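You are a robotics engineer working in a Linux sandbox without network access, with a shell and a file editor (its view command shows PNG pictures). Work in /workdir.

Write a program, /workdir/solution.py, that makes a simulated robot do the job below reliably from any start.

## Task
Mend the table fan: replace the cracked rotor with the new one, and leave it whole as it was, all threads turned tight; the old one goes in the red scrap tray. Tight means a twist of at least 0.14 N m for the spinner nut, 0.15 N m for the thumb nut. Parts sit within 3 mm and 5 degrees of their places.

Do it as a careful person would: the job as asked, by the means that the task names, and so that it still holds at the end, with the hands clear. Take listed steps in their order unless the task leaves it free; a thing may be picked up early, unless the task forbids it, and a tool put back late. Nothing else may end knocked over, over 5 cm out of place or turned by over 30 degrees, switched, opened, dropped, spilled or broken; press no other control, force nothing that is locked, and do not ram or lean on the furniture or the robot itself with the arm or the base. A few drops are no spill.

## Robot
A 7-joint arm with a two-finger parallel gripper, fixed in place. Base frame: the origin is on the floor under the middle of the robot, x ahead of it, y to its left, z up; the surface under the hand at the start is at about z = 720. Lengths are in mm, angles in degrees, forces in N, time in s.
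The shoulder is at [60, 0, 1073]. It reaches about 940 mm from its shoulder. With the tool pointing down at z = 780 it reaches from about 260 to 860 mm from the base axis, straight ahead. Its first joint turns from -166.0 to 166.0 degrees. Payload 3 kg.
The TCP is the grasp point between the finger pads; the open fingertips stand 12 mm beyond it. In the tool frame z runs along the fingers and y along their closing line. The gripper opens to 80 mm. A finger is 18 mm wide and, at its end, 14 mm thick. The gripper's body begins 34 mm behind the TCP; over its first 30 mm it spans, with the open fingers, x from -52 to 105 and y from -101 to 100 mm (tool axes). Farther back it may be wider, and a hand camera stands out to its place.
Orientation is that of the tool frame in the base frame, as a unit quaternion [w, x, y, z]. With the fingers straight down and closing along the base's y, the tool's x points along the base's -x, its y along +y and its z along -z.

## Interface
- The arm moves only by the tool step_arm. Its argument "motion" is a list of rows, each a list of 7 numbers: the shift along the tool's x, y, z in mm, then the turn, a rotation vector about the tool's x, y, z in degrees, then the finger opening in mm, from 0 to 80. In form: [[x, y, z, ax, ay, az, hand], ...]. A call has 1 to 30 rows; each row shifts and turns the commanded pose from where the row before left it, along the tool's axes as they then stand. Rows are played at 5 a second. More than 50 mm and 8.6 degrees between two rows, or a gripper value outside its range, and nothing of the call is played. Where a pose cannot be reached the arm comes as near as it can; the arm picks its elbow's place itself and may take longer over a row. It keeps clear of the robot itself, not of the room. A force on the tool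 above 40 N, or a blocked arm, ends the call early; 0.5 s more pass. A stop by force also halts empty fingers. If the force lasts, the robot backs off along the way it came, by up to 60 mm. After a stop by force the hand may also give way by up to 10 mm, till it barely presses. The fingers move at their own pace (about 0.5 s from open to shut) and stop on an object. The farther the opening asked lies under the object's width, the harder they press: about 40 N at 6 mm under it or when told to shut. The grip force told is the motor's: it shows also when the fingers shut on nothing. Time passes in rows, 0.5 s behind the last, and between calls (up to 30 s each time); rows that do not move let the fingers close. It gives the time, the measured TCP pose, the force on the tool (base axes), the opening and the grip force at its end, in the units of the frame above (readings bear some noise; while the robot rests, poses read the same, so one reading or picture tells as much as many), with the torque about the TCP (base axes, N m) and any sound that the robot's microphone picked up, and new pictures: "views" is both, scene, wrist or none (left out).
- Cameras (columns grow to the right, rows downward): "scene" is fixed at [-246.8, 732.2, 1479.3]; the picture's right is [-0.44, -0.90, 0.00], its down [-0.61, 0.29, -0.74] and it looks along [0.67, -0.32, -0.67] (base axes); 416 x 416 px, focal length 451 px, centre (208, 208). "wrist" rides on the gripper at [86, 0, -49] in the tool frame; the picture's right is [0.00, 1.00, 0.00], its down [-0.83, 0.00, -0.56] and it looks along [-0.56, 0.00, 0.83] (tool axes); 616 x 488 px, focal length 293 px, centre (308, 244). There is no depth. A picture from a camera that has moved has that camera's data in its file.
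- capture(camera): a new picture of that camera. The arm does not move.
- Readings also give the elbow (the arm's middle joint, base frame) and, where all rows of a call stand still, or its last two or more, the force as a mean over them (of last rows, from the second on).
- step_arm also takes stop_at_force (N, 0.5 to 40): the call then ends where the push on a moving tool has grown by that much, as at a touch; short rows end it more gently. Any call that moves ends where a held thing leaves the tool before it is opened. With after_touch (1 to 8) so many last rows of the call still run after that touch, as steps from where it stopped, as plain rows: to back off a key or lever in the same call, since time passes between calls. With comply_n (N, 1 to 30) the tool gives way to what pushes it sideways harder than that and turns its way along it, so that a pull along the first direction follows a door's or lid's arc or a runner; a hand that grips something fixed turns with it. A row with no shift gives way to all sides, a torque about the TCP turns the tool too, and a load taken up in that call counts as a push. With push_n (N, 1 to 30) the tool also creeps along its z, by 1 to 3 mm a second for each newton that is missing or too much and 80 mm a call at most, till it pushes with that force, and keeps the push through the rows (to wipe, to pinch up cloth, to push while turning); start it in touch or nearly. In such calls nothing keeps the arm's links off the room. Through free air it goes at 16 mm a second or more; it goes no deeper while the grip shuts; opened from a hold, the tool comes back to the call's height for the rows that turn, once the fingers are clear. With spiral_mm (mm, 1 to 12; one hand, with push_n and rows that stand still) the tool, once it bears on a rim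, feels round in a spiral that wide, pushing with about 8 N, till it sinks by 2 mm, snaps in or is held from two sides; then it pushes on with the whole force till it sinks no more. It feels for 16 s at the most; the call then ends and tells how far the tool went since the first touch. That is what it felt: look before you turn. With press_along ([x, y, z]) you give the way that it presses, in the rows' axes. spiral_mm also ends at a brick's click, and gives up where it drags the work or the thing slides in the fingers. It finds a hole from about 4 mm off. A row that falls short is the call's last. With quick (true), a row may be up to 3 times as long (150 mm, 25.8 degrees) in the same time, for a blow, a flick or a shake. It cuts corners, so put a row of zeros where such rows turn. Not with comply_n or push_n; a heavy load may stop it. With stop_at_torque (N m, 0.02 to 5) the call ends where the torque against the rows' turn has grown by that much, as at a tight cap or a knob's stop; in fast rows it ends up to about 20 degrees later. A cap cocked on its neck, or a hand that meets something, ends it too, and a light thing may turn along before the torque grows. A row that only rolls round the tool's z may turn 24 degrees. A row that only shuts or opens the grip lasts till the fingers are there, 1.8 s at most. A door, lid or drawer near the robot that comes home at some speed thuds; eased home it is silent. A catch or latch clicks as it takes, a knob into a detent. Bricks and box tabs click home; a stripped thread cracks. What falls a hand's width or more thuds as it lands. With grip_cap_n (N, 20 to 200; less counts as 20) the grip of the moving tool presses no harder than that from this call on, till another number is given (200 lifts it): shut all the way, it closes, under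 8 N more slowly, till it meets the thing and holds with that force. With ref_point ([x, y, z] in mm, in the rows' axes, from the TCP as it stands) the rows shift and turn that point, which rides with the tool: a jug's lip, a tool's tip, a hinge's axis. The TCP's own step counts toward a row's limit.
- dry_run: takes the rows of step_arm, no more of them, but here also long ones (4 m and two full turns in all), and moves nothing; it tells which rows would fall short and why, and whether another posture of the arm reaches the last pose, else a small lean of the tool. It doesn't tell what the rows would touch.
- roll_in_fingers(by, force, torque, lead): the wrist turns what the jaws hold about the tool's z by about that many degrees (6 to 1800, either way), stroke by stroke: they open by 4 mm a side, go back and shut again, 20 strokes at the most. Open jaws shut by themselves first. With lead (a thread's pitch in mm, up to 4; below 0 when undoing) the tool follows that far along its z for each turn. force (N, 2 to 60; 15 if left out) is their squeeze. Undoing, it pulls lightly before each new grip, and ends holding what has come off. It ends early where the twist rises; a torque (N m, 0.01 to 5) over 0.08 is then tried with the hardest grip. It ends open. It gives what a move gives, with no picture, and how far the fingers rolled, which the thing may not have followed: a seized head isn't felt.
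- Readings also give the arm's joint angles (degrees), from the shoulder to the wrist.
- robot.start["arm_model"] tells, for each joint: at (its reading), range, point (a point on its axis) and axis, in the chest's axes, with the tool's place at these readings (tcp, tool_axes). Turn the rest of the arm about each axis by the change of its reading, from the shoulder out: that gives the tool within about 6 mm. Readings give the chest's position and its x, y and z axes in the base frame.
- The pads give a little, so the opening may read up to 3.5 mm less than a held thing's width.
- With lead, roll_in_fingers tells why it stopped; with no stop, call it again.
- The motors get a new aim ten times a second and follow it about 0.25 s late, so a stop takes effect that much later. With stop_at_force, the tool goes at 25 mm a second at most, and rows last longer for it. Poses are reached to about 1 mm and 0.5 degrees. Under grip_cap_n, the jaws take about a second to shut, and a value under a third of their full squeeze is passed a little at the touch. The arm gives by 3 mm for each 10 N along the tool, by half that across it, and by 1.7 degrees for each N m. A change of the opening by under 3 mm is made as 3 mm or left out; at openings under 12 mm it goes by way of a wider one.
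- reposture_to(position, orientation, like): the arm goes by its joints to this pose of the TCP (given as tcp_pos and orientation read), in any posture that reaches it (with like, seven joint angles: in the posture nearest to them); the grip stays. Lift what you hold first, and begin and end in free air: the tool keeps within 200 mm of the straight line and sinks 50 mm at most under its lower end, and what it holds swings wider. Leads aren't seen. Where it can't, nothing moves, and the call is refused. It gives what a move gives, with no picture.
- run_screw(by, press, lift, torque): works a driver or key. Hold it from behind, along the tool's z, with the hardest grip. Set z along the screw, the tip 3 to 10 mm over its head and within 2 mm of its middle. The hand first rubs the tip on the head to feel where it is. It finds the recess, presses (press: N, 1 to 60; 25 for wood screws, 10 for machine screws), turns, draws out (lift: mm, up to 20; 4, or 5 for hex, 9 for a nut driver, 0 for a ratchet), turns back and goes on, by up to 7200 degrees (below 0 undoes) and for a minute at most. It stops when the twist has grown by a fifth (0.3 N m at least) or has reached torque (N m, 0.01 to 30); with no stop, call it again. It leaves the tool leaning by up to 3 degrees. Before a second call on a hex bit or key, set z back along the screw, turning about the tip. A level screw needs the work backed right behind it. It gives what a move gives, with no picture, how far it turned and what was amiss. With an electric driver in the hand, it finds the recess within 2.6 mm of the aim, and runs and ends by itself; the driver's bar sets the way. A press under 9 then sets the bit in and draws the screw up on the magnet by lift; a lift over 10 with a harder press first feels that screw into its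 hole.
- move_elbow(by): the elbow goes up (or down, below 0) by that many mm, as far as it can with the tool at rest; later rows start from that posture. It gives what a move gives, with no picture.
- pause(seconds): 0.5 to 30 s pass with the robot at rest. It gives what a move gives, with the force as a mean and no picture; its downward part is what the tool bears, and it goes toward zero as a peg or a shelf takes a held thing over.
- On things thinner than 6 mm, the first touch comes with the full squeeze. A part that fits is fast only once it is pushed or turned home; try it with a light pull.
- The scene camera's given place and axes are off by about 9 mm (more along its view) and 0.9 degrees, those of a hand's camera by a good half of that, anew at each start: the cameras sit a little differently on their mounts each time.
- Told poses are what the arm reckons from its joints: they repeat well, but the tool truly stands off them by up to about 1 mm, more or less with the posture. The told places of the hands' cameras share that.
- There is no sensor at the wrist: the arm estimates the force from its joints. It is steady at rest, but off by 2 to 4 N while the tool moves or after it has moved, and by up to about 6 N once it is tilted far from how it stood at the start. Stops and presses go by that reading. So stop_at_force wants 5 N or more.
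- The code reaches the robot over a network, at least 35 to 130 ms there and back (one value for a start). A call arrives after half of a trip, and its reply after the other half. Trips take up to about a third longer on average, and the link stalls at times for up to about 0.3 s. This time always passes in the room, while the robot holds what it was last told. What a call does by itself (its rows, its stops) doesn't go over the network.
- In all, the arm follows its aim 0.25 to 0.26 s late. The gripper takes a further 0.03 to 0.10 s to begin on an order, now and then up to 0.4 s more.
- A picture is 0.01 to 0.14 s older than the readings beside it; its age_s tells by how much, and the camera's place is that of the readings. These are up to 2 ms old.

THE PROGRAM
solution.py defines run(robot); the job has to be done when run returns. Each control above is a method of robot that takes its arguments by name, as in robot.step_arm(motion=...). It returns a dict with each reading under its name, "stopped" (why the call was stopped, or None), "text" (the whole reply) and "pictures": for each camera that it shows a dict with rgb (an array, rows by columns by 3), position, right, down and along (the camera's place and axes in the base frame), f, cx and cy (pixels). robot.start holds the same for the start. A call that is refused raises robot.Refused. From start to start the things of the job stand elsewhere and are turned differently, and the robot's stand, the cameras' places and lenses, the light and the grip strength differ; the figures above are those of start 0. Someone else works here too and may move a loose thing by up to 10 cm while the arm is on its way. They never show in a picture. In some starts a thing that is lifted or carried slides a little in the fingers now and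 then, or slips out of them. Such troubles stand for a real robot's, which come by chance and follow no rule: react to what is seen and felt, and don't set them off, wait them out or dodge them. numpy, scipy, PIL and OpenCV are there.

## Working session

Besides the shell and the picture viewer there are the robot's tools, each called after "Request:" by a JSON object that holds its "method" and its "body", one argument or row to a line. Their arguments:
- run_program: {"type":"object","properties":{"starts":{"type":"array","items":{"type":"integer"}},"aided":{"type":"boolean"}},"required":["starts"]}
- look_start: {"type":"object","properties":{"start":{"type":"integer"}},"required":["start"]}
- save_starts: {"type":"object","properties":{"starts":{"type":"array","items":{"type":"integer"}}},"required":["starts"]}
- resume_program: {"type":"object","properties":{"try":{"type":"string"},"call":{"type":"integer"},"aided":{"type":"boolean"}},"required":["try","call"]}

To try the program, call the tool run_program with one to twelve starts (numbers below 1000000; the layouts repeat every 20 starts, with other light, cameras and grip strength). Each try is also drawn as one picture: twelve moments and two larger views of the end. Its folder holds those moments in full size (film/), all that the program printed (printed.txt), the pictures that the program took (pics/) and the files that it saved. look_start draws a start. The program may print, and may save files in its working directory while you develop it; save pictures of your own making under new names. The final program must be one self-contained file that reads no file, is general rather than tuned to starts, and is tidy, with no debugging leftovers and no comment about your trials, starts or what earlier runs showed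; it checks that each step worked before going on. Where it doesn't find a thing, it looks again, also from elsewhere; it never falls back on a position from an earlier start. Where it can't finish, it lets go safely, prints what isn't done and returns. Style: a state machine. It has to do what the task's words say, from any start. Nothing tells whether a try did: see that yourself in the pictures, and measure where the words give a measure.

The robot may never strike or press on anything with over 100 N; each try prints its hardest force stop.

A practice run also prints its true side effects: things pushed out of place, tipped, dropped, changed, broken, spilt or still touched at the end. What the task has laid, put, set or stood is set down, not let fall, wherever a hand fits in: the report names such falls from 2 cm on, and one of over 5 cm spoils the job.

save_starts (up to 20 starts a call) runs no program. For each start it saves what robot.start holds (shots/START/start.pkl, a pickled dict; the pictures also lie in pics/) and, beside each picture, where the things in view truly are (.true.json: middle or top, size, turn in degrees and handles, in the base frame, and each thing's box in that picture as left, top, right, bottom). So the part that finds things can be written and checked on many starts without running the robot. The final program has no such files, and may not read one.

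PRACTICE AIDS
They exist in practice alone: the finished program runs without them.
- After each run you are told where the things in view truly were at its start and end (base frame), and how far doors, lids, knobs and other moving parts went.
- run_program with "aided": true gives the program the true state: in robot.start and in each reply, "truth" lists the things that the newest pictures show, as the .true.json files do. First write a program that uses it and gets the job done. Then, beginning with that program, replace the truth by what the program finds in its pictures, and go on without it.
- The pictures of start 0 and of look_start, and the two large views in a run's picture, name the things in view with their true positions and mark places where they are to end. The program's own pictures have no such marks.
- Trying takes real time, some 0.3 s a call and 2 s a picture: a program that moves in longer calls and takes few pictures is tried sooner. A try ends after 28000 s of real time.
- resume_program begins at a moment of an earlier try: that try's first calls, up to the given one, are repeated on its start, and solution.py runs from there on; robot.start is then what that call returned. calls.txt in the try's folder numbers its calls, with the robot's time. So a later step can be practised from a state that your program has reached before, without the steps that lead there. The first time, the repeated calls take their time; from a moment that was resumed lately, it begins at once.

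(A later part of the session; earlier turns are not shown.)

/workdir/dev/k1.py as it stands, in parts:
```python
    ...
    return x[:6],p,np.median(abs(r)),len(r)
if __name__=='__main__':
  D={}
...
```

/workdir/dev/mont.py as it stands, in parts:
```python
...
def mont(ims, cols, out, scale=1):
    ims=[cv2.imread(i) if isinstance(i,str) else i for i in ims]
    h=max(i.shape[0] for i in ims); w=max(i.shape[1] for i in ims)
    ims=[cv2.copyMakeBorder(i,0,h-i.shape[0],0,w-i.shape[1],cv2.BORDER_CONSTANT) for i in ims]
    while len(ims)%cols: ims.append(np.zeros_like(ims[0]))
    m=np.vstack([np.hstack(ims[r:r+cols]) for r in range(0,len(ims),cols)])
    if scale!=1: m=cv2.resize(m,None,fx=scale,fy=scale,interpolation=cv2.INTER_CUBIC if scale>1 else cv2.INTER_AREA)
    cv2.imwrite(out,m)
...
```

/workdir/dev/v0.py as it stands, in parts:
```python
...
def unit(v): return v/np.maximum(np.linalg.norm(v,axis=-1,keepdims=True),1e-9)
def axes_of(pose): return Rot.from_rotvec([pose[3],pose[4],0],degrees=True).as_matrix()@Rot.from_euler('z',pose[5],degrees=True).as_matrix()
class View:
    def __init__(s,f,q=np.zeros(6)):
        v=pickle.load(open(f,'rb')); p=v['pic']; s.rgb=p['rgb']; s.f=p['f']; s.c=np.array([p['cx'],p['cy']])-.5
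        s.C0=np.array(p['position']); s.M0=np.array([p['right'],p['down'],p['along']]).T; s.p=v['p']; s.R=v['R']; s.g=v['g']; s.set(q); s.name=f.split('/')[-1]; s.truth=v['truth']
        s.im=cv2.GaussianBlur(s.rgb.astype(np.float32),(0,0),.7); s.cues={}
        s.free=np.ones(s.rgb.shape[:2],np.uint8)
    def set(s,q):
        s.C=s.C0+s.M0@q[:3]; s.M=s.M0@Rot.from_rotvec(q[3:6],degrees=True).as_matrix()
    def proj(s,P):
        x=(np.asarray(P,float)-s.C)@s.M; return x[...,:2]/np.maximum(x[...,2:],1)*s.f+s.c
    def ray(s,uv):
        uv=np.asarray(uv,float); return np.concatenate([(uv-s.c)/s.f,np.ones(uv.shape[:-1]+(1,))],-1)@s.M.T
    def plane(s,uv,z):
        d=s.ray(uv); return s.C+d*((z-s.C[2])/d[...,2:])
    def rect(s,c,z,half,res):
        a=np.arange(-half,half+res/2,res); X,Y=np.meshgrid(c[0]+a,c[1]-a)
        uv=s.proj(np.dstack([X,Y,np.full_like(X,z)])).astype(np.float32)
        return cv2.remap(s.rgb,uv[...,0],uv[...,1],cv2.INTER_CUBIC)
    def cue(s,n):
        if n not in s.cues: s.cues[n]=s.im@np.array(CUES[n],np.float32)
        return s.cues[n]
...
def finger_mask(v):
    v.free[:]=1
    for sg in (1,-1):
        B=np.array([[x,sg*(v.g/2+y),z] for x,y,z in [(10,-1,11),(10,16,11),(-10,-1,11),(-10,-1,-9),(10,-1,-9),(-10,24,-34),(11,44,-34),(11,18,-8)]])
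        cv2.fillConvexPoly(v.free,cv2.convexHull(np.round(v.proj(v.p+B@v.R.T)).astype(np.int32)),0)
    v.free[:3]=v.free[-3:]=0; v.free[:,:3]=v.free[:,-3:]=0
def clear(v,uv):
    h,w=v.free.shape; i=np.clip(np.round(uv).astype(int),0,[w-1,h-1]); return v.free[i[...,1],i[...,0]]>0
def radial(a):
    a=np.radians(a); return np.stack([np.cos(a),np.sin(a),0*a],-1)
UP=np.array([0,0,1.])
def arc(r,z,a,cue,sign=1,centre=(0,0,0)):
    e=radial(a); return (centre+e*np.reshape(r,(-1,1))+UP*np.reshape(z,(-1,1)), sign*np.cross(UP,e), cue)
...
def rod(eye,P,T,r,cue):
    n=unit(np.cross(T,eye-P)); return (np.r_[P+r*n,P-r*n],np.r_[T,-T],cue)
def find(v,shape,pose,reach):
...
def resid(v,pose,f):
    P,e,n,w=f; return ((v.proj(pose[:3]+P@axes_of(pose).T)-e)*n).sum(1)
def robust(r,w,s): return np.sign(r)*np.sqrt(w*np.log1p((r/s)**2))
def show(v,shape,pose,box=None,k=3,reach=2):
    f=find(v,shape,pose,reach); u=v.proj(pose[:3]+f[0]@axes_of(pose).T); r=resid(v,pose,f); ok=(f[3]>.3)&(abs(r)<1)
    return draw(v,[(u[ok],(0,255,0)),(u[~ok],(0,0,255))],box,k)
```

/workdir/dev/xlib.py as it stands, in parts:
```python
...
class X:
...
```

View /workdir/tmp/m.png

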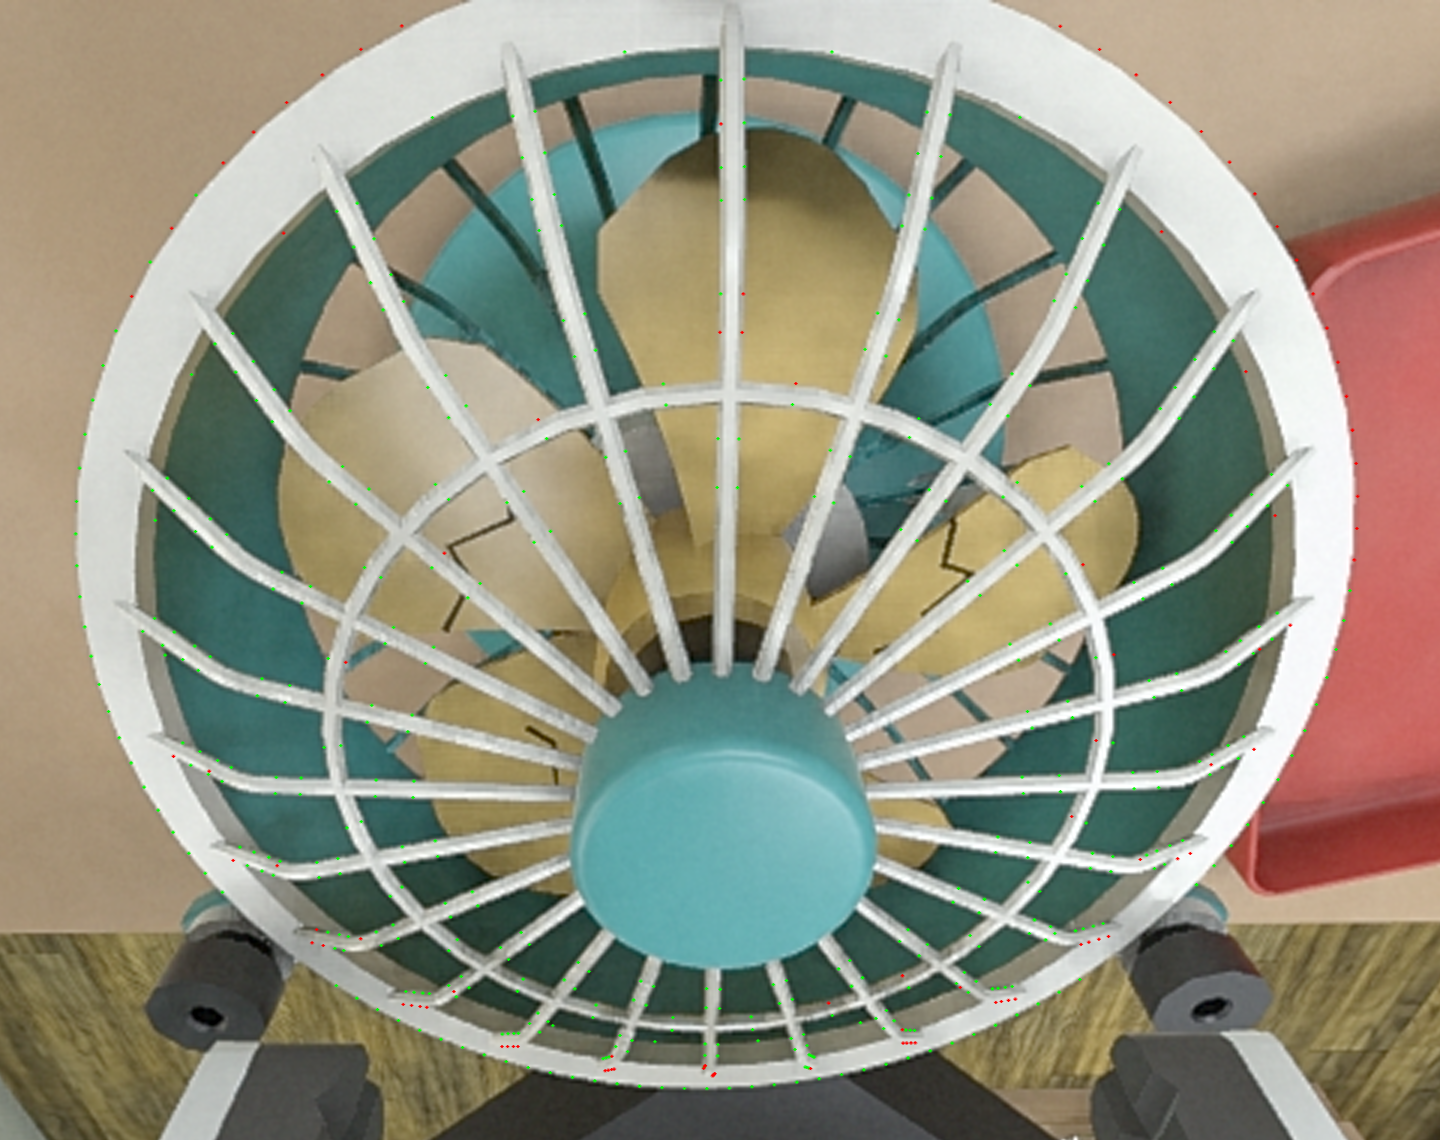

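```bash
cd /workdir; cat > dev/k2.py <<'E'
import sys; sys.path.insert(0,'dev')
from v0 import *; from mont import mont
G={'ro': 101.6, 'zo': 5.7, 'rb':101.6,'zb':0.,'ri': 93.6, 'zi': 5.7, 'wr': 1.29, 'z90': 9.21, 'z78': 16.81, 'z70': 19.19, 'z30': 21.41, 'rr': 59.67, 'zr': 19.68, 'wrr': 1.19}
F=dict(zt=9.,yb=9.,zb=-8.5)
def grille(G):
    def shape(eye):
        a=np.arange(0,360,3.); a=a[abs((a+60)%120-60)>8]; e=radial(a); seen=((eye-101.5*e)*e).sum(1)>0
        out=[arc(np.where(seen,G['rb'],G['ro']),np.where(seen,G['zb'],G['zo']),a,'white')]
        e=radial(np.arange(24)*15.)
        near=e[np.linalg.norm(e*85-eye*[1,1,0],axis=1)<1.1*eye[2]]
        for r0,r1,rs,e in [(90,78,(89,85,81),near),(70,30,(70,66,54,48),e)]:
            z0,z1=G['z%d'%r0],G['z%d'%r1]
            for r in rs:
                z=z0+(z1-z0)*(r-r0)/(r1-r0); out.append(rod(eye,e*r+UP*z,unit(e*(r0-r1)+UP*(z0-z1)),G['wr'],'white'))
        P,T,_=arc(G['rr'],G['zr'],np.arange(24)*15+7.5,''); out.append(rod(eye,P,T,G['wrr'],'white'))
        return out
    return shape
def line(a,b,n,cue):
    a,b=np.array(a,float),np.array(b,float); return (np.linspace(a,b,n),np.tile(unit(b-a),(n,1)),cue)
def pads(F,g):
    # part frame = tool frame turned half round y (z up, x forward)
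    def shape(eye):
        out=[]
        for s in (1,-1):
            y=lambda d: s*(g/2+d)
            out+=[line(*[(-9,y(2.5),-F['zt']),(-9,y(7.5),-F['zt'])][::-s],8,'dark'), line(*[(-9,y(F['yb']),-7),(-9,y(F['yb']),6)][::-s],14,'dark')]
        return out
    return shape
def toolpose(v):
    A=v.R@np.diag([-1,1,-1.]); yaw=np.degrees(np.arctan2(A[1,0]-A[0,1],A[0,0]+A[1,1])); t=Rot.from_matrix(A@Rot.from_euler('z',-yaw,degrees=True).as_matrix()).as_rotvec(degrees=True)
    return np.r_[v.p,t[:2],yaw]
def findpads(v,F,rg):
    m=v.free.copy(); v.free[:]=1; f=find(v,pads(F,v.g),toolpose(v),rg); v.free=m; return f
def calib(V,pose,G,reaches=(16,10,6,3,2,1.5),q=None,F=None):
    q=np.zeros(6) if q is None else q; x=np.r_[q,pose[[0,1,5]]]
    def put(x):
        for v in V: v.set(x[:6])
        return np.r_[x[6:8],855,0,0,x[8]]
    for rg in reaches:
        p=put(x); [finger_mask(v) for v in V]
        sh=grille(G) if rg<7 else (lambda eye: grille(G)(eye)[:1])
        E=[find(v,sh,p,rg) for v in V]
        def f(x):
            p=put(x); return np.concatenate([robust(resid(v,p,f),f[3],rg/4) for v,f in zip(V,E)]+[x[:6]/[5,5,5,1,1,1],[(x[8]-pose[5])/2]])
        x=least_squares(f,x).x
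    p=put(x); r=[np.median(abs(resid(v,p,f)[f[3]>.3])) for v,f in zip(V,E)]
    return x[:6],p,np.round(r,2)
if __name__=='__main__':
  D={}
  for s in (7,13,1,9,14,17):
    V=[View(f'runs/007_start{s}/x_{i}.pkl') for i in ['cal0','cal1','cal2','cal3','pre0']]
    q,p,m=calib(V[:4],np.r_[V[0].p[:2],855,0,0,45],G); q,p,m=calib(V,p,G,(6,4,3,2,1.5),q); D[s]=(V,q,p)
  keys=list(G)
  for it in range(4):
    E=[(v,p,find(v,grille(G),p,2.5)) for V,q,p in D.values() for v in V]
    def pts(G,v,p):
        A=axes_of(p); return np.concatenate([P for P,T,c in grille(G)((v.C-p[:3])@A)])
    M=[clear(v,v.proj(p[:3]+pts(G,v,p)@axes_of(p).T)) for v,p,f in E]
    def f(x):
        g=dict(zip(keys,x)); return np.concatenate([robust(resid(v,p,[pts(g,v,p)[m]]+f[1:]),f[3],.5) for (v,p,f),m in zip(E,M)])
    x=least_squares(f,[G[k] for k in keys],max_nfev=8).x; G=dict(zip(keys,np.round(x,2).tolist()))
    for s,(V,q,p) in D.items():
        q,p,m=calib(V,p,G,(2,1.5),q); D[s]=(V,q,p)
        if it==3:
            print(s,np.round(q,2),np.round(p,2),m)
            for v in V[::2]:
                f=findpads(v,F,5); r=resid(v,toolpose(v),f); print('   ',v.g,[round(np.median(x),2) for x in np.split(r,[8,22,30])])
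  print(G); pickle.dump({s:(q,p) for s,(V,q,p) in D.items()},open('tmp/cal.pkl','wb'))
  V,q,p=D[7]; v=V[4]; a=show(v,grille(G),p,(0,0,440,400),2); v.free[:]=1;b=show(v,pads(F,v.g),toolpose(v),(230,320,440,440),3); mont([a,b],2,'tmp/m.png')
E
time python3 dev/k2.py
```

```text
7 [-6.25 -0.94  2.77 -0.18  0.28  0.44] [308.02 406.74 855.     0.     0.    45.07] [0.39 0.3  0.16 0.26 0.71]
    80.2 [np.float64(-3.2), np.float64(-2.63), np.float64(-3.68), np.float64(0.9)]
    80.2 [np.float64(-3.36), np.float64(-1.51), np.float64(-2.62), np.float64(1.22)]
    30.0 [np.float64(-3.94), np.float64(-2.47), np.float64(-2.8), np.float64(0.06)]
13 [-2.07 -0.55 -7.05  0.07  0.23 -0.35] [412.75 371.   855.     0.     0.    44.9 ] [0.34 0.2  0.17 0.26 0.37]
    79.9 [np.float64(-2.92), np.float64(1.6), np.float64(-2.82), np.float64(-2.37)]
    79.9 [np.float64(-0.71), np.float64(1.71), np.float64(-1.58), np.float64(-1.01)]
    29.7 [np.float64(-1.4), np.float64(-0.32), np.float64(-0.97), np.float64(-0.13)]
1 [3.01 2.11 8.09 0.39 0.37 0.01] [343.04 371.58 855.     0.     0.    44.84] [0.25 0.32 0.21 0.25 0.3 ]
    80.0 [np.float64(-2.66), np.float64(1.54), np.float64(-3.28), np.float64(0.92)]
    80.0 [np.float64(-3.53), np.float64(1.27), np.float64(-4.31), np.float64(-2.39)]
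    30.4 [np.float64(-2.52), np.float64(1.41), np.float64(-2.22), np.float64(-2.14)]
9 [ 6.76  0.53 -1.38  0.04 -0.29  0.08] [412.9  371.05 855.     0.     0.    45.01] [0.21 0.24 0.22 0.26 0.4 ]
    80.0 [np.float64(-4.03), np.float64(-1.2), np.float64(-3.18), np.float64(-0.93)]
    80.0 [np.float64(-0.99), np.float64(0.71), np.float64(-1.05), np.float64(0.47)]
    30.0 [np.float64(-2.01), np.float64(-2.02), np.float64(-1.89), np.float64(1.49)]
14 [-2.97  0.11  6.36 -0.13  0.32 -0.14] [378.07 406.5  855.     0.     0.    45.09] [0.28 0.26 0.26 0.29 0.49]
    80.1 [np.float64(-4.62), np.float64(-0.01), np.float64(-3.79), np.float64(-0.41)]
    80.1 [np.float64(-3.9), np.float64(-0.44), np.float64(-4.08), np.float64(1.94)]
    30.1 [np.float64(-4.04), np.float64(-1.67), np.float64(-4.5), np.float64(-0.01)]
17 [ 1.45  1.38 -2.25 -0.35 -0.09  0.31] [413.6  371.12 855.     0.     0.    45.06] [0.23 0.24 0.26 0.2  0.54]
    80.0 [np.float64(-2.35), np.float64(-1.63), np.float64(-1.57), np.float64(0.62)]
    80.0 [np.float64(-2.52), np.float64(-1.28), np.float64(-2.34), np.float64(0.09)]
    30.3 [np.float64(-2.43), np.float64(-3.28), np.float64(-2.78), np.float64(1.81)]
{'ro': 101.78, 'zo': 5.65, 'rb': 101.6, 'zb': 0.0, 'ri': 93.6, 'zi': 5.7, 'wr': 1.29, 'z90': 9.15, 'z78': 16.86, 'z70': 18.98, 'z30': 21.27, 'rr': 59.81, 'zr': 19.59, 'wrr': 1.18}
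real	0m16.538s
user	0m27.535s
sys	0m0.354s
```

View /workdir/tmp/m.png

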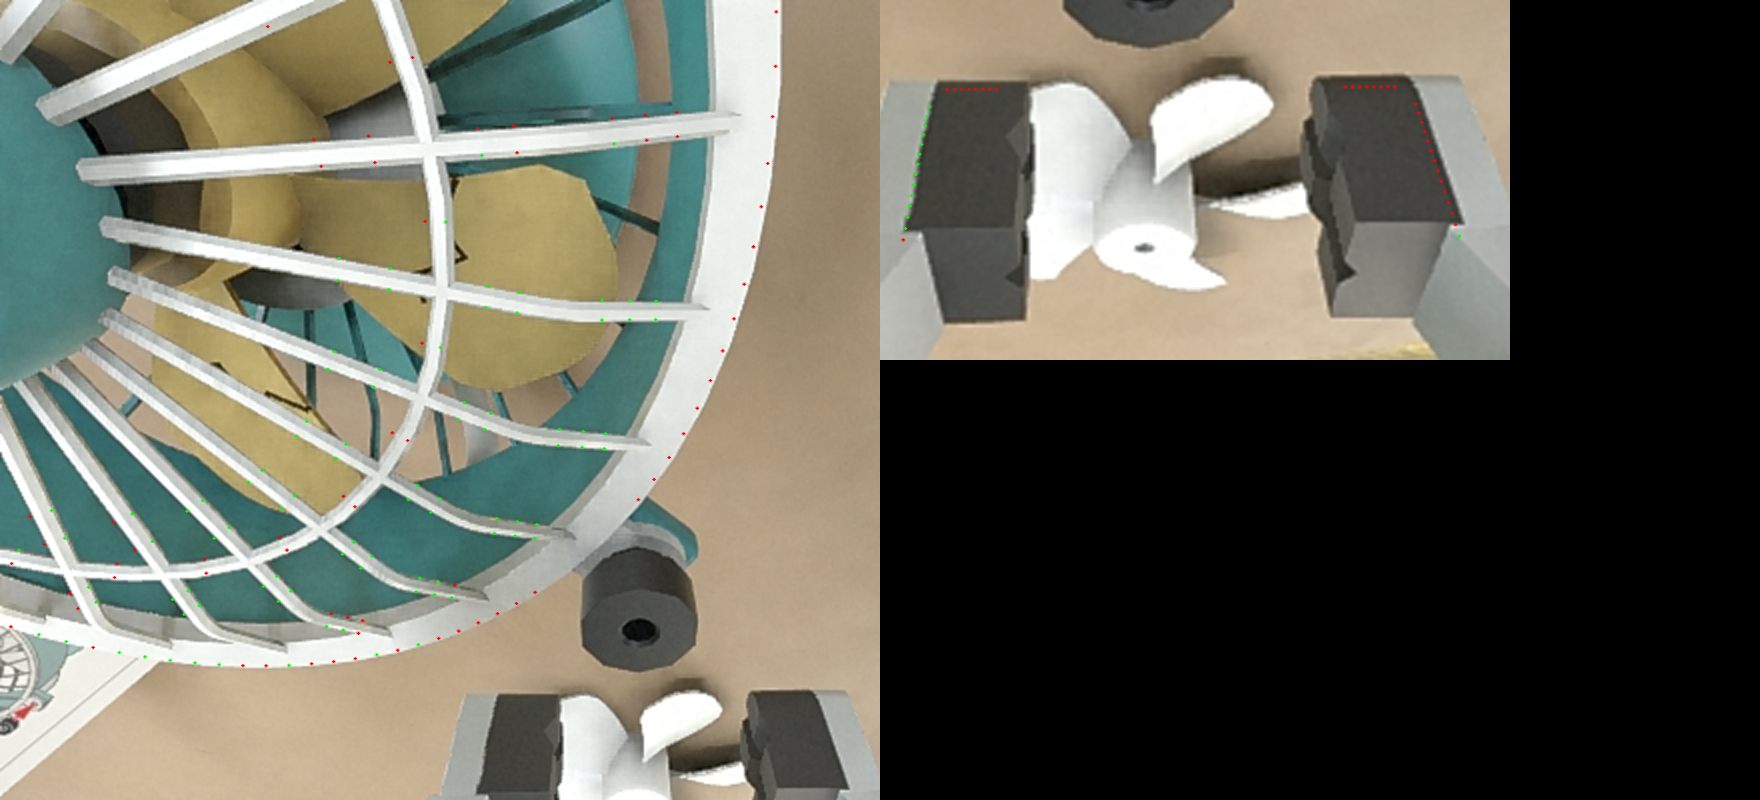

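```bash
cd /workdir; cat > tmp/f.py <<'E'
import sys; sys.path.insert(0,'dev')
from k2 import *
np.set_printoptions(suppress=True,linewidth=150,precision=3)
for s in (9,7):
  for n in ['cal0','cal1','cal2','cal3','pre0','off0','lift0']:
    v=View(f'runs/007_start{s}/x_{n}.pkl'); print(s,n,(v.C0-v.p)@v.R,(v.R.T@v.M0)[:,2],(v.R.T@v.M0)[:,0])
for s in range(4):
    o=pickle.load(open(f'shots/{s}/start.pkl','rb')); p=o['pictures']['wrist']; q=o['orientation']; R=Rot.from_quat([*q[1:],q[0]]).as_matrix()
    print((np.array(p['position'])-o['tcp_pos'])@R,np.array(p['along'])@R,p['f'],{k:v for k,v in p.items() if k not in('rgb',)})
print(o['orientation'],o['tcp_pos'])
for s in range(20):
    o=pickle.load(open(f'shots/{s}/start.pkl','rb')); p=o['pictures']['wrist']; print(p['f'],o['tcp_pos'],o['orientation'],o['chest position'],o['joint angles'][::6])
E
python3 tmp/f.py; head -20 runs/007_start9/calls.txt | cut -c1-200
```

```text
9 cal0 [ 86.63    0.169 -48.44 ] [-0.562 -0.002  0.827] [-0.001  1.     0.002]
9 cal1 [ 86.112   0.408 -49.083] [-0.56   0.001  0.828] [-0.001  1.    -0.002]
9 cal2 [ 85.734   0.088 -48.64 ] [-0.562 -0.001  0.827] [-0.001  1.     0.001]
9 cal3 [ 85.935   0.056 -48.842] [-0.563 -0.     0.827] [-0.001  1.    -0.001]
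9 pre0 [ 85.716   0.545 -48.345] [-0.562 -0.001  0.827] [-0.  1.  0.]
9 off0 [ 85.777   0.118 -48.5  ] [-0.562  0.     0.827] [-0.     1.    -0.001]
9 lift0 [ 85.955   0.209 -48.6  ] [-0.562  0.001  0.827] [-0.     1.    -0.001]
7 cal0 [ 86.162   0.018 -48.97 ] [-0.563  0.003  0.826] [ 0.003  1.    -0.001]
7 cal1 [ 86.183   0.266 -48.599] [-0.563 -0.002  0.826] [0.    1.    0.002]
7 cal2 [ 85.675   0.36  -48.539] [-0.562 -0.001  0.828] [0.001 1.    0.002]
7 cal3 [ 85.666  -0.193 -48.566] [-0.561  0.     0.828] [-0.     1.    -0.001]
7 pre0 [ 85.738   0.232 -48.575] [-0.562 -0.     0.827] [0.002 1.    0.002]
7 off0 [ 85.833   0.444 -48.756] [-0.561 -0.002  0.828] [-0.001  1.     0.002]
7 lift0 [ 85.699   0.487 -48.556] [-0.561 -0.002  0.828] [-0.001  1.     0.002]
[ 85.7   0.  -48.6] [-0.562  0.     0.827] 292.6 {'position': array([ 273.5,  325.7, 1108.1]), 'right': array([-0.001,  1.   , -0.   ]), 'down': array([0.827, 0.001, 0.562]), 'along': array([ 0.562,  0.   , -0.827]), 'f': 292.6, 'cx': 308.0, 'cy': 244.0, 'age_s': 0.105}
[ 86.    0.2 -48.6] [-0.562  0.001  0.827] 292.6 {'position': array([ 115.3,  437. , 1122.2]), 'right': array([0.   , 1.   , 0.002]), 'down': array([ 0.827, -0.001,  0.562]), 'along': array([ 0.562,  0.001, -0.827]), 'f': 292.6, 'cx': 308.0, 'cy': 244.0, 'age_s': 0.036}
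[ 85.6  -0.2 -48.6] [-0.563 -0.001  0.827] 292.6 {'position': array([ -31.9,  377.1, 1164.3]), 'right': array([ 0.002,  1.   , -0.   ]), 'down': array([ 0.827, -0.001,  0.563]), 'along': array([ 0.563, -0.001, -0.827]), 'f': 292.6, 'cx': 308.0, 'cy': 244.0, 'age_s': 0.11}
[ 85.9   0.3 -48.6] [-0.562 -0.     0.827] 292.6 {'position': array([ -65.6,  443. , 1129.5]), 'right': array([ 0.001,  1.   , -0.   ]), 'down': array([ 0.827, -0.001,  0.562]), 'along': array([ 0.562, -0.   , -0.827]), 'f': 292.6, 'cx': 308.0, 'cy': 244.0, 'age_s': 0.036}
[0.0, 0.0, 1.0, 0.0] [20.3, 442.7, 1080.9]
292.6 [359.2, 325.7, 1059.5] [0.0, 0.0, 1.0, 0.0] [0.0, 0.2, 1073.2] [47.3, 47.4]
292.6 [201.3, 436.8, 1073.6] [0.0, 0.0, 1.0, 0.0] [0.0, 0.0, 1072.9] [71.6, 72.0]
292.6 [53.7, 377.3, 1115.7] [0.0, 0.0, 1.0, 0.0] [-0.2, 0.0, 1073.0] [69.0, 80.9]
292.6 [20.3, 442.7, 1080.9] [0.0, 0.0, 1.0, 0.0] [0.1, -0.0, 1072.9] [59.7, 84.5]
292.6 [387.8, 215.2, 1074.3] [0.0, 0.0, 1.0, 0.0] [0.0, -0.1, 1072.9] [33.1, 33.2]
292.6 [-3.0, 485.1, 1118.8] [0.0, 0.0, 1.0, 0.0] [0.0, -0.1, 1072.8] [43.7, 85.4]
292.6 [167.5, 436.3, 1040.1] [0.0, -0.001, 1.0, 0.0] [-0.0, -0.1, 1073.0] [75.9, 76.0]
292.6 [360.0, 348.4, 1071.8] [0.0, 0.0, 1.0, 0.0] [-0.1, -0.2, 1072.8] [49.1, 49.2]
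292.6 [419.3, 176.1, 1104.9] [0.001, 0.0, 1.0, 0.0] [-0.2, 0.1, 1073.2] [25.9, 26.1]
292.6 [43.2, 393.5, 1035.0] [0.0, 0.0, 1.0, -0.001] [0.1, -0.0, 1073.0] [67.7, 82.3]
292.6 [119.2, 429.6, 1115.1] [0.0, -0.001, 1.0, -0.001] [-0.3, -0.1, 1073.0] [75.9, 80.2]
292.6 [394.6, 210.9, 1129.9] [0.0, 0.0, 1.0, 0.0] [-0.0, 0.1, 1073.0] [31.1, 31.7]
292.6 [-29.7, 441.1, 1119.6] [-0.001, 0.0, 1.0, 0.0] [0.1, -0.0, 1073.3] [62.9, 90.0]
292.6 [345.3, 340.1, 1065.9] [-0.001, 0.0, 1.0, -0.001] [0.1, 0.0, 1072.9] [50.9, 50.2]
292.6 [416.7, 91.5, 1029.4] [0.0, 0.0, 1.0, 0.0] [0.1, -0.1, 1073.0] [13.8, 14.1]
292.6 [386.8, 137.0, 1123.9] [0.0, 0.0, 1.0, 0.0] [0.1, 0.1, 1072.9] [20.4, 21.6]
292.6 [368.1, 315.9, 1106.3] [0.0, 0.0, 1.0, 0.0] [-0.0, -0.0, 1072.9] [45.5, 45.6]
292.6 [160.5, 408.0, 1036.3] [0.0, 0.0, 1.0, -0.001] [-0.0, 0.1, 1073.0] [74.6, 75.6]
292.6 [464.4, 47.1, 1131.1] [0.001, 0.0, 1.0, 0.0] [-0.2, 0.1, 1073.0] [5.1, 6.0]
292.6 [52.5, 433.2, 1039.7] [0.0, 0.001, 1.0, 0.0] [0.0, 0.2, 1073.0] [63.8, 82.9]
1 2.5 s step_arm
2 2.6 s capture
3 5.6 s step_arm
4 5.6 s capture
5 8.6 s step_arm
6 8.6 s capture
7 11.0 s step_arm
8 11.1 s capture
9 14.4 s step_arm
10 15.2 s step_arm
11 15.2 s capture
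12 16.8 s step_arm
13 24.9 s step_arm
14 33.5 s step_arm
15 41.6 s step_arm
16 50.4 s step_arm
17 58.5 s step_arm
18 67.0 s step_arm
19 75.5 s step_arm
20 84.0 s step_arm
```

```bash
cd /workdir; python3 - <<'E'
s=open('dev/v0.py').read()
s=s.replace("s.p=v['p']; s.R=v['R'];","s.R=s.M0@MOUNT.T; s.p=s.C0-s.R@[85.75,0,-48.6];")
s=s.replace("class View:","MOUNT=np.array([[0,1,0],[-.8271,0,-.5621],[-.5621,0,.8271]]).T\nclass View:")
s+='''
def fit(V,shape,pose,sigma,reaches=(4,2,1.5)):
    pose=np.array(pose,float); p0=pose.copy(); sigma=np.array(sigma,float); fr=sigma>0
    for rg in reaches:
        E=[find(v,shape,pose,rg) for v in V]
        def f(x):
            p=pose.copy(); p[fr]=x; return np.concatenate([robust(resid(v,p,f),f[3],rg/4) for v,f in zip(V,E)]+[(x-p0[fr])/sigma[fr]])
        pose[fr]=least_squares(f,pose[fr]).x
    r=np.concatenate([resid(v,pose,f) for v,f in zip(V,E)]); w=np.concatenate([f[3] for f in E])
    return pose,round(np.mean((w>.3)&(abs(r)<1)),2),round(np.median(abs(r[w>.3])),2)
def fitshape(items,make,G,fixed=(),rg=2.5):
    keys=[k for k in G if k not in fixed]
    E=[(v,p,find(v,make(G),p,rg)) for v,p in items]
    def pts(G,v,p):
        A=axes_of(p); return np.concatenate([P for P,T,c in make(G)((v.C-p[:3])@A)])
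    M=[clear(v,v.proj(p[:3]+pts(G,v,p)@axes_of(p).T)) for v,p,f in E]
    x0=np.array([G[k] for k in keys],float)
    def f(x):
        g={**G,**dict(zip(keys,x))}; return np.concatenate([robust(resid(v,p,[pts(g,v,p)[m]]+f[1:]),f[3],.5) for (v,p,f),m in zip(E,M)]+[x-x0])
    x=least_squares(f,x0,max_nfev=8).x; return {**G,**dict(zip(keys,np.round(x,2).tolist()))}
np.set_printoptions(suppress=True,linewidth=160,precision=2)
'''
open('dev/v0.py','w').write(s)
E
cat > tmp/f.py <<'E'
import sys; sys.path.insert(0,'dev')
from k2 import *
C=pickle.load(open('tmp/cal.pkl','rb'))
G={'ro': 101.78, 'zo': 5.65, 'rb': 101.6, 'zb': 0.0, 'wr': 1.29, 'z90': 9.15, 'z78': 16.86, 'z70': 18.98, 'z30': 21.27, 'rr': 59.81, 'zr': 19.59, 'wrr': 1.18}
I=[]
for s,(q,p) in C.items():
    for n in ['cal0','cal1','cal2','cal3','pre0']+(['pre1','pre2','knob0','knob'] if s in(7,13) else []):
        v=View(f'runs/007_start{s}/x_{n}.pkl',q); finger_mask(v); I.append([v,fit([v],grille(G),p,[3,3,0,0,0,2],(12,8,4,2))[0] if n[:4] in('pre1','pre2','knob') else p,s])
for it in range(6):
    for i in I: i[1],*z=fit([i[0]],grille(G),i[1],[3,3,3,1,1,1],(3,2)); it==5 and print(i[2],i[0].name,i[1],z)
    G=fitshape([i[:2] for i in I],grille,G,('ro','zo')); print(G)
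v,p,_=I[4]; a=show(v,grille(G),p,(0,0,440,400),2); v,p,_=I[5]; b=show(v,grille(G),p,(0,0,616,400),2); mont([a,b],2,'tmp/m.png',.75)
E
time python3 tmp/f.py
```

```text
{'ro': 101.78, 'zo': 5.65, 'rb': 101.38, 'zb': -0.45, 'wr': 1.28, 'z90': 9.13, 'z78': 16.82, 'z70': 19.03, 'z30': 21.23, 'rr': 59.79, 'zr': 19.55, 'wrr': 1.23}
{'ro': 101.78, 'zo': 5.65, 'rb': 101.36, 'zb': -0.58, 'wr': 1.28, 'z90': 9.13, 'z78': 16.82, 'z70': 19.03, 'z30': 21.24, 'rr': 59.78, 'zr': 19.55, 'wrr': 1.24}
{'ro': 101.78, 'zo': 5.65, 'rb': 101.37, 'zb': -0.65, 'wr': 1.28, 'z90': 9.13, 'z78': 16.82, 'z70': 19.04, 'z30': 21.25, 'rr': 59.78, 'zr': 19.55, 'wrr': 1.24}
{'ro': 101.78, 'zo': 5.65, 'rb': 101.4, 'zb': -0.7, 'wr': 1.28, 'z90': 9.14, 'z78': 16.83, 'z70': 19.04, 'z30': 21.25, 'rr': 59.78, 'zr': 19.55, 'wrr': 1.24}
{'ro': 101.78, 'zo': 5.65, 'rb': 101.38, 'zb': -0.8, 'wr': 1.28, 'z90': 9.14, 'z78': 16.83, 'z70': 19.05, 'z30': 21.25, 'rr': 59.78, 'zr': 19.55, 'wrr': 1.24}
7 x_cal0.pkl [307.94 407.02 855.67  -0.13  -0.15  45.1 ] [np.float64(0.91), np.float64(0.14)]
7 x_cal1.pkl [308.14 406.46 855.29   0.08  -0.26  45.  ] [np.float64(0.96), np.float64(0.14)]
7 x_cal2.pkl [308.03 406.63 855.03   0.13  -0.05  45.01] [np.float64(0.99), np.float64(0.13)]
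7 x_cal3.pkl [307.81 406.71 854.81  -0.03   0.04  45.03] [np.float64(0.97), np.float64(0.16)]
7 x_pre0.pkl [307.33 406.63 855.2    0.16  -0.13  45.06] [np.float64(0.94), np.float64(0.21)]
7 x_pre1.pkl [306.14 407.75 855.09   0.06  -0.27  45.64] [np.float64(0.78), np.float64(0.34)]
7 x_pre2.pkl [305.29 406.72 854.81  -0.18  -0.26  45.61] [np.float64(0.92), np.float64(0.19)]
7 x_knob0.pkl [306.31 407.55 855.03  -0.01  -0.27  45.93] [np.float64(0.95), np.float64(0.18)]
7 x_knob.pkl [305.93 407.76 855.    -0.01  -0.25  45.9 ] [np.float64(0.75), np.float64(0.26)]
13 x_cal0.pkl [412.58 370.79 855.32   0.14   0.28  44.92] [np.float64(0.94), np.float64(0.2)]
13 x_cal1.pkl [412.68 370.9  855.3   -0.15   0.26  44.97] [np.float64(0.97), np.float64(0.14)]
13 x_cal2.pkl [412.74 371.   855.11  -0.18  -0.03  44.92] [np.float64(0.99), np.float64(0.16)]
13 x_cal3.pkl [412.9  371.06 855.    -0.1    0.03  44.94] [np.float64(0.95), np.float64(0.15)]
13 x_pre0.pkl [412.58 371.1  854.89  -0.18   0.13  45.  ] [np.float64(0.94), np.float64(0.14)]
13 x_pre1.pkl [413.14 372.38 854.95  -0.08   0.27  44.4 ] [np.float64(0.77), np.float64(0.28)]
13 x_pre2.pkl [411.76 369.95 855.19   0.01   0.08  45.63] [np.float64(0.89), np.float64(0.23)]
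13 x_knob0.pkl [413.61 370.13 854.93  -0.12   0.2   46.11] [np.float64(0.94), np.float64(0.18)]
13 x_knob.pkl [414.11 370.03 855.07  -0.12   0.21  46.07] [np.float64(0.86), np.float64(0.22)]
1 x_cal0.pkl [342.98 371.46 854.98   0.2    0.06  44.89] [np.float64(0.94), np.float64(0.24)]
1 x_cal1.pkl [343.02 371.63 855.4    0.11   0.17  44.85] [np.float64(0.97), np.float64(0.21)]
1 x_cal2.pkl [343.17 371.47 855.13  -0.03   0.02  44.85] [np.float64(0.98), np.float64(0.19)]
1 x_cal3.pkl [343.07 371.59 854.92  -0.02   0.03  44.87] [np.float64(0.96), np.float64(0.22)]
1 x_pre0.pkl [342.81 371.5  854.97   0.07   0.12  44.85] [np.float64(0.94), np.float64(0.17)]
9 x_cal0.pkl [412.89 371.02 855.01   0.08   0.08  45.06] [np.float64(0.94), np.float64(0.2)]
9 x_cal1.pkl [412.76 370.93 855.28  -0.01   0.2   45.06] [np.float64(0.98), np.float64(0.16)]
9 x_cal2.pkl [412.98 371.22 855.02  -0.03   0.03  45.  ] [np.float64(0.98), np.float64(0.17)]
9 x_cal3.pkl [412.95 371.01 855.09  -0.19   0.14  45.03] [np.float64(0.94), np.float64(0.18)]
9 x_pre0.pkl [412.76 371.44 854.37   0.03   0.14  45.03] [np.float64(0.96), np.float64(0.17)]
14 x_cal0.pkl [378.06 406.51 855.22  -0.11  -0.02  45.1 ] [np.float64(0.97), np.float64(0.26)]
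14 x_cal1.pkl [378.14 406.44 855.24  -0.07  -0.02  45.06] [np.float64(0.98), np.float64(0.23)]
14 x_cal2.pkl [378.14 406.33 854.92  -0.03  -0.11  45.12] [np.float64(0.99), np.float64(0.21)]
14 x_cal3.pkl [377.97 406.58 854.93  -0.17   0.09  45.09] [np.float64(0.96), np.float64(0.29)]
14 x_pre0.pkl [377.69 406.68 854.82   0.03  -0.05  45.09] [np.float64(0.95), np.float64(0.16)]
17 x_cal0.pkl [413.75 371.04 855.16  -0.13  -0.13  45.05] [np.float64(0.93), np.float64(0.13)]
17 x_cal1.pkl [413.37 371.03 855.18   0.05  -0.14  45.05] [np.float64(0.96), np.float64(0.14)]
17 x_cal2.pkl [413.75 371.11 854.86   0.05   0.02  45.03] [np.float64(0.98), np.float64(0.12)]
17 x_cal3.pkl [413.5  371.17 854.98  -0.08   0.06  45.03] [np.float64(0.96), np.float64(0.14)]
17 x_pre0.pkl [413.13 371.11 854.91   0.1   -0.07  45.01] [np.float64(0.98), np.float64(0.23)]
{'ro': 101.78, 'zo': 5.65, 'rb': 101.4, 'zb': -0.84, 'wr': 1.28, 'z90': 9.14, 'z78': 16.83, 'z70': 19.05, 'z30': 21.26, 'rr': 59.77, 'zr': 19.55, 'wrr': 1.24}
real	0m26.532s
user	0m31.393s
sys	0m0.375s
```

View /workdir/tmp/m.png

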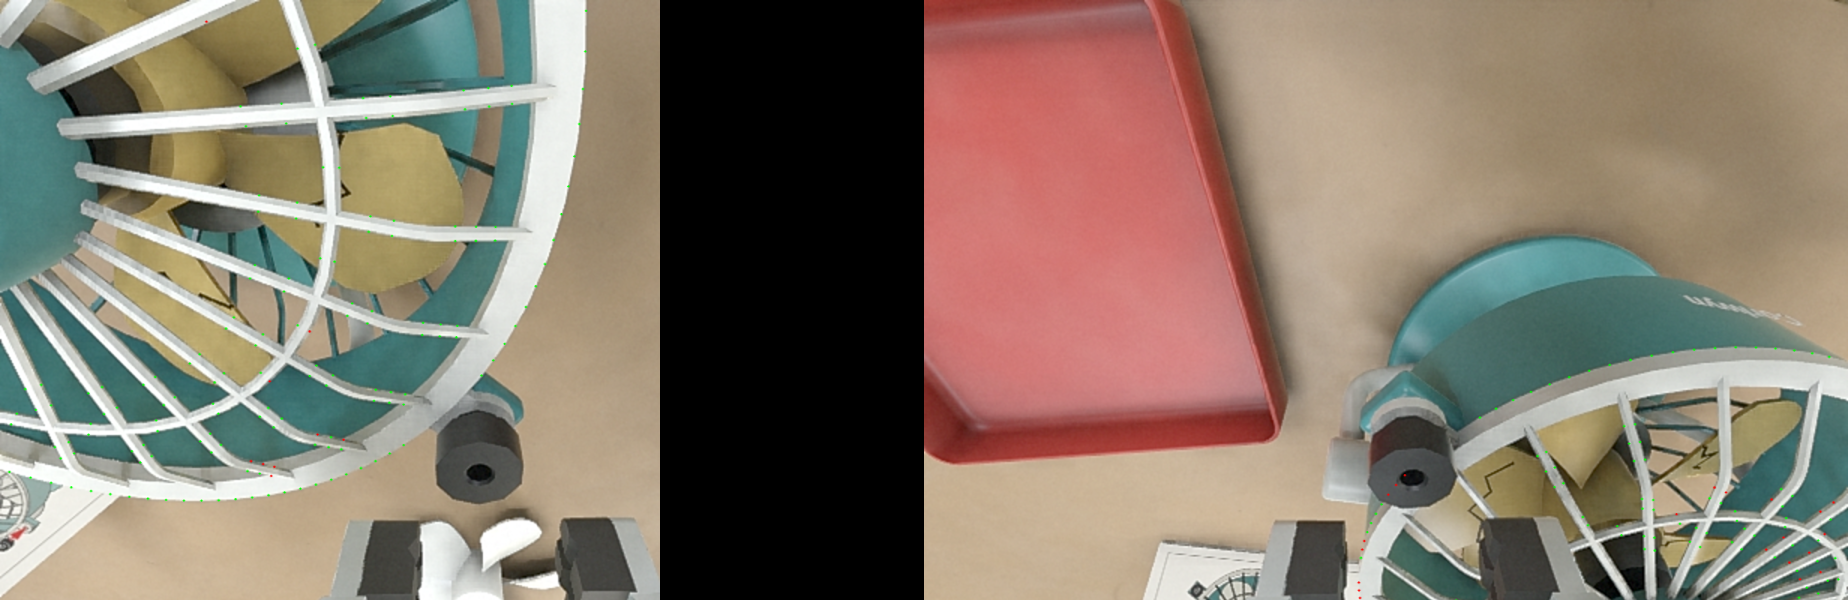

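```bash
cd /workdir; cat > dev/k3.py <<'E'
import sys; sys.path.insert(0,'dev')
from k2 import *
G={'ro': 101.78, 'zo': 5.65, 'rb': 101.4, 'zb': -0.7, 'wr': 1.28, 'z90': 9.14, 'z78': 16.83, 'z70': 19.05, 'z30': 21.26, 'rr': 59.77, 'zr': 19.55, 'wrr': 1.24}
def handeye(V,poses):
    ref=radial(np.arange(4)*90.)*100
    obs=[(p[:3]+ref@axes_of(p).T-v.C)@v.M for v,p in zip(V,poses)]
    def f(x):
        P=np.r_[x[6:8],855,x[8:]]; W=P[:3]+ref@axes_of(P).T; r=[]
        for v,o in zip(V,obs): v.set(x[:6]); r.append((v.C+o@v.M.T-W).ravel()/.3)
        return np.concatenate(r+[x[:6]/[5,5,5,1,1,1],x[8:10]/.1])
    r=least_squares(f,np.r_[np.zeros(6),poses[0][[0,1,3,4,5]]]); f(r.x); return r.x[:6],np.r_[r.x[6:8],855,r.x[8:]],np.std(r.fun)*.3
if __name__=='__main__':
  C=pickle.load(open('tmp/cal.pkl','rb')); F=dict(zt=9.7,yb=9.2,zb=-8.5); O={}
  for s,(q,p) in C.items():
    V=[View(f'runs/007_start{s}/x_{n}.pkl',q) for n in ['cal0','cal1','cal2','cal3','pre0']]; [finger_mask(v) for v in V]
    P=[fit([v],grille(G),p,[3,3,3,1,1,1],(3,2,1.5))[0] for v in V]; q2,p2,e=handeye(V,P); print(s,q,q2,p2,round(e,2)); O[s]=(q2,p2)
    for v in V[::2]:
        f=findpads(v,F,4); r=resid(v,toolpose(v),f); print('   ',v.g,np.array([np.median(x) for x in np.split(r,[8,22,30])]))
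  pickle.dump(O,open('tmp/cal2.pkl','wb'))
E
time python3 dev/k3.py
```

```text
7 [-6.25 -0.94  2.77 -0.18  0.28  0.44] [-6.7  -0.83  2.96 -0.13  0.39  0.51] [307.86 406.75 855.     0.    -0.07  45.04] 0.24
    80.2 [-1.62  1.29 -2.88  0.06]
    80.2 [-0.56  1.35 -1.04 -0.21]
    30.0 [-1.55  0.64 -1.08 -1.42]
13 [-2.07 -0.55 -7.05  0.07  0.23 -0.35] [-1.82 -0.86 -6.96 -0.01  0.17 -0.41] [412.7  370.96 855.    -0.05   0.1   44.96] 0.16
    79.9 [-0.44 -0.13  0.92  1.42]
    79.9 [-0.2  -0.25  0.08  1.4 ]
    29.7 [-0.45 -0.79  0.3   0.84]
1 [3.01 2.11 8.09 0.39 0.37 0.01] [ 3.06  1.99  8.15  0.37  0.36 -0.09] [343.03 371.54 855.     0.06   0.05  44.94] 0.15
    80.0 [-0.98  1.34 -0.89  1.36]
    80.0 [-0.89  1.4  -0.93  1.07]
    30.4 [-1.18  0.5  -0.95  0.42]
9 [ 6.76  0.53 -1.38  0.04 -0.29  0.08] [ 7.23  0.76 -1.33  0.1  -0.45  0.18] [412.83 371.04 855.    -0.02   0.06  44.86] 0.19
    80.0 [0.77 0.96 0.87 1.82]
    80.0 [0.93 0.97 0.72 1.69]
    30.0 [ 0.79 -0.14  0.94  1.06]
14 [-2.97  0.11  6.36 -0.13  0.32 -0.14] [-2.95  0.18  6.38 -0.1   0.29 -0.05] [378.   406.49 855.    -0.07  -0.02  45.  ] 0.16
    80.1 [-1.48  0.23 -0.65  2.23]
    80.1 [-1.21  0.33 -0.9   2.23]
    30.1 [-0.39 -0.62 -0.69  1.06]
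17 [ 1.45  1.38 -2.25 -0.35 -0.09  0.31] [ 1.25  1.63 -2.21 -0.28 -0.06  0.39] [413.5  371.11 855.    -0.02  -0.04  44.99] 0.16
    80.0 [-0.47  0.73 -0.27  0.  ]
    80.0 [ 0.01  0.64 -0.37 -0.08]
    30.3 [ 0.09  0.19 -0.18 -0.37]
real	0m1.845s
user	0m1.833s
sys	0m0.124s
```

```bash
cd /workdir; cat > tmp/f.py <<'E'
import sys; sys.path.insert(0,'dev')
from k3 import *
C=pickle.load(open('tmp/cal2.pkl','rb')); q,p=C[13]
def tile(n,ang,z,r=112,half=30):
    v=View(f'runs/007_start13/x_{n}.pkl',q); c=np.array([413.8,370.1]); e=radial(np.array(ang+1.)); t=np.cross(UP,e)
    a=np.arange(-half,half+.01,.15); X,Y=np.meshgrid(a,-a); W=np.r_[c,z]+e*(r+X[...,None])+t*Y[...,None]
    uv=v.proj(W).astype(np.float32); im=cv2.remap(v.rgb,uv[...,0],uv[...,1],cv2.INTER_CUBIC)[:,:,::-1].copy()
    for k in range(-half,half+1,10):
        i=int((k+half)/.15); im[i-1:i+1,::6]=(0,0,255); im[::6,i-1:i+1]=(0,0,255)
    return im
mont([tile('shaft0',165,855),tile('shaft1',45,855),tile('open1',165,855),tile('nonuts',165,859),tile('lift1',-75,859),tile('lift2',45,859)],3,'tmp/m.png')
E
python3 tmp/f.py
```

```text
(no output)
```

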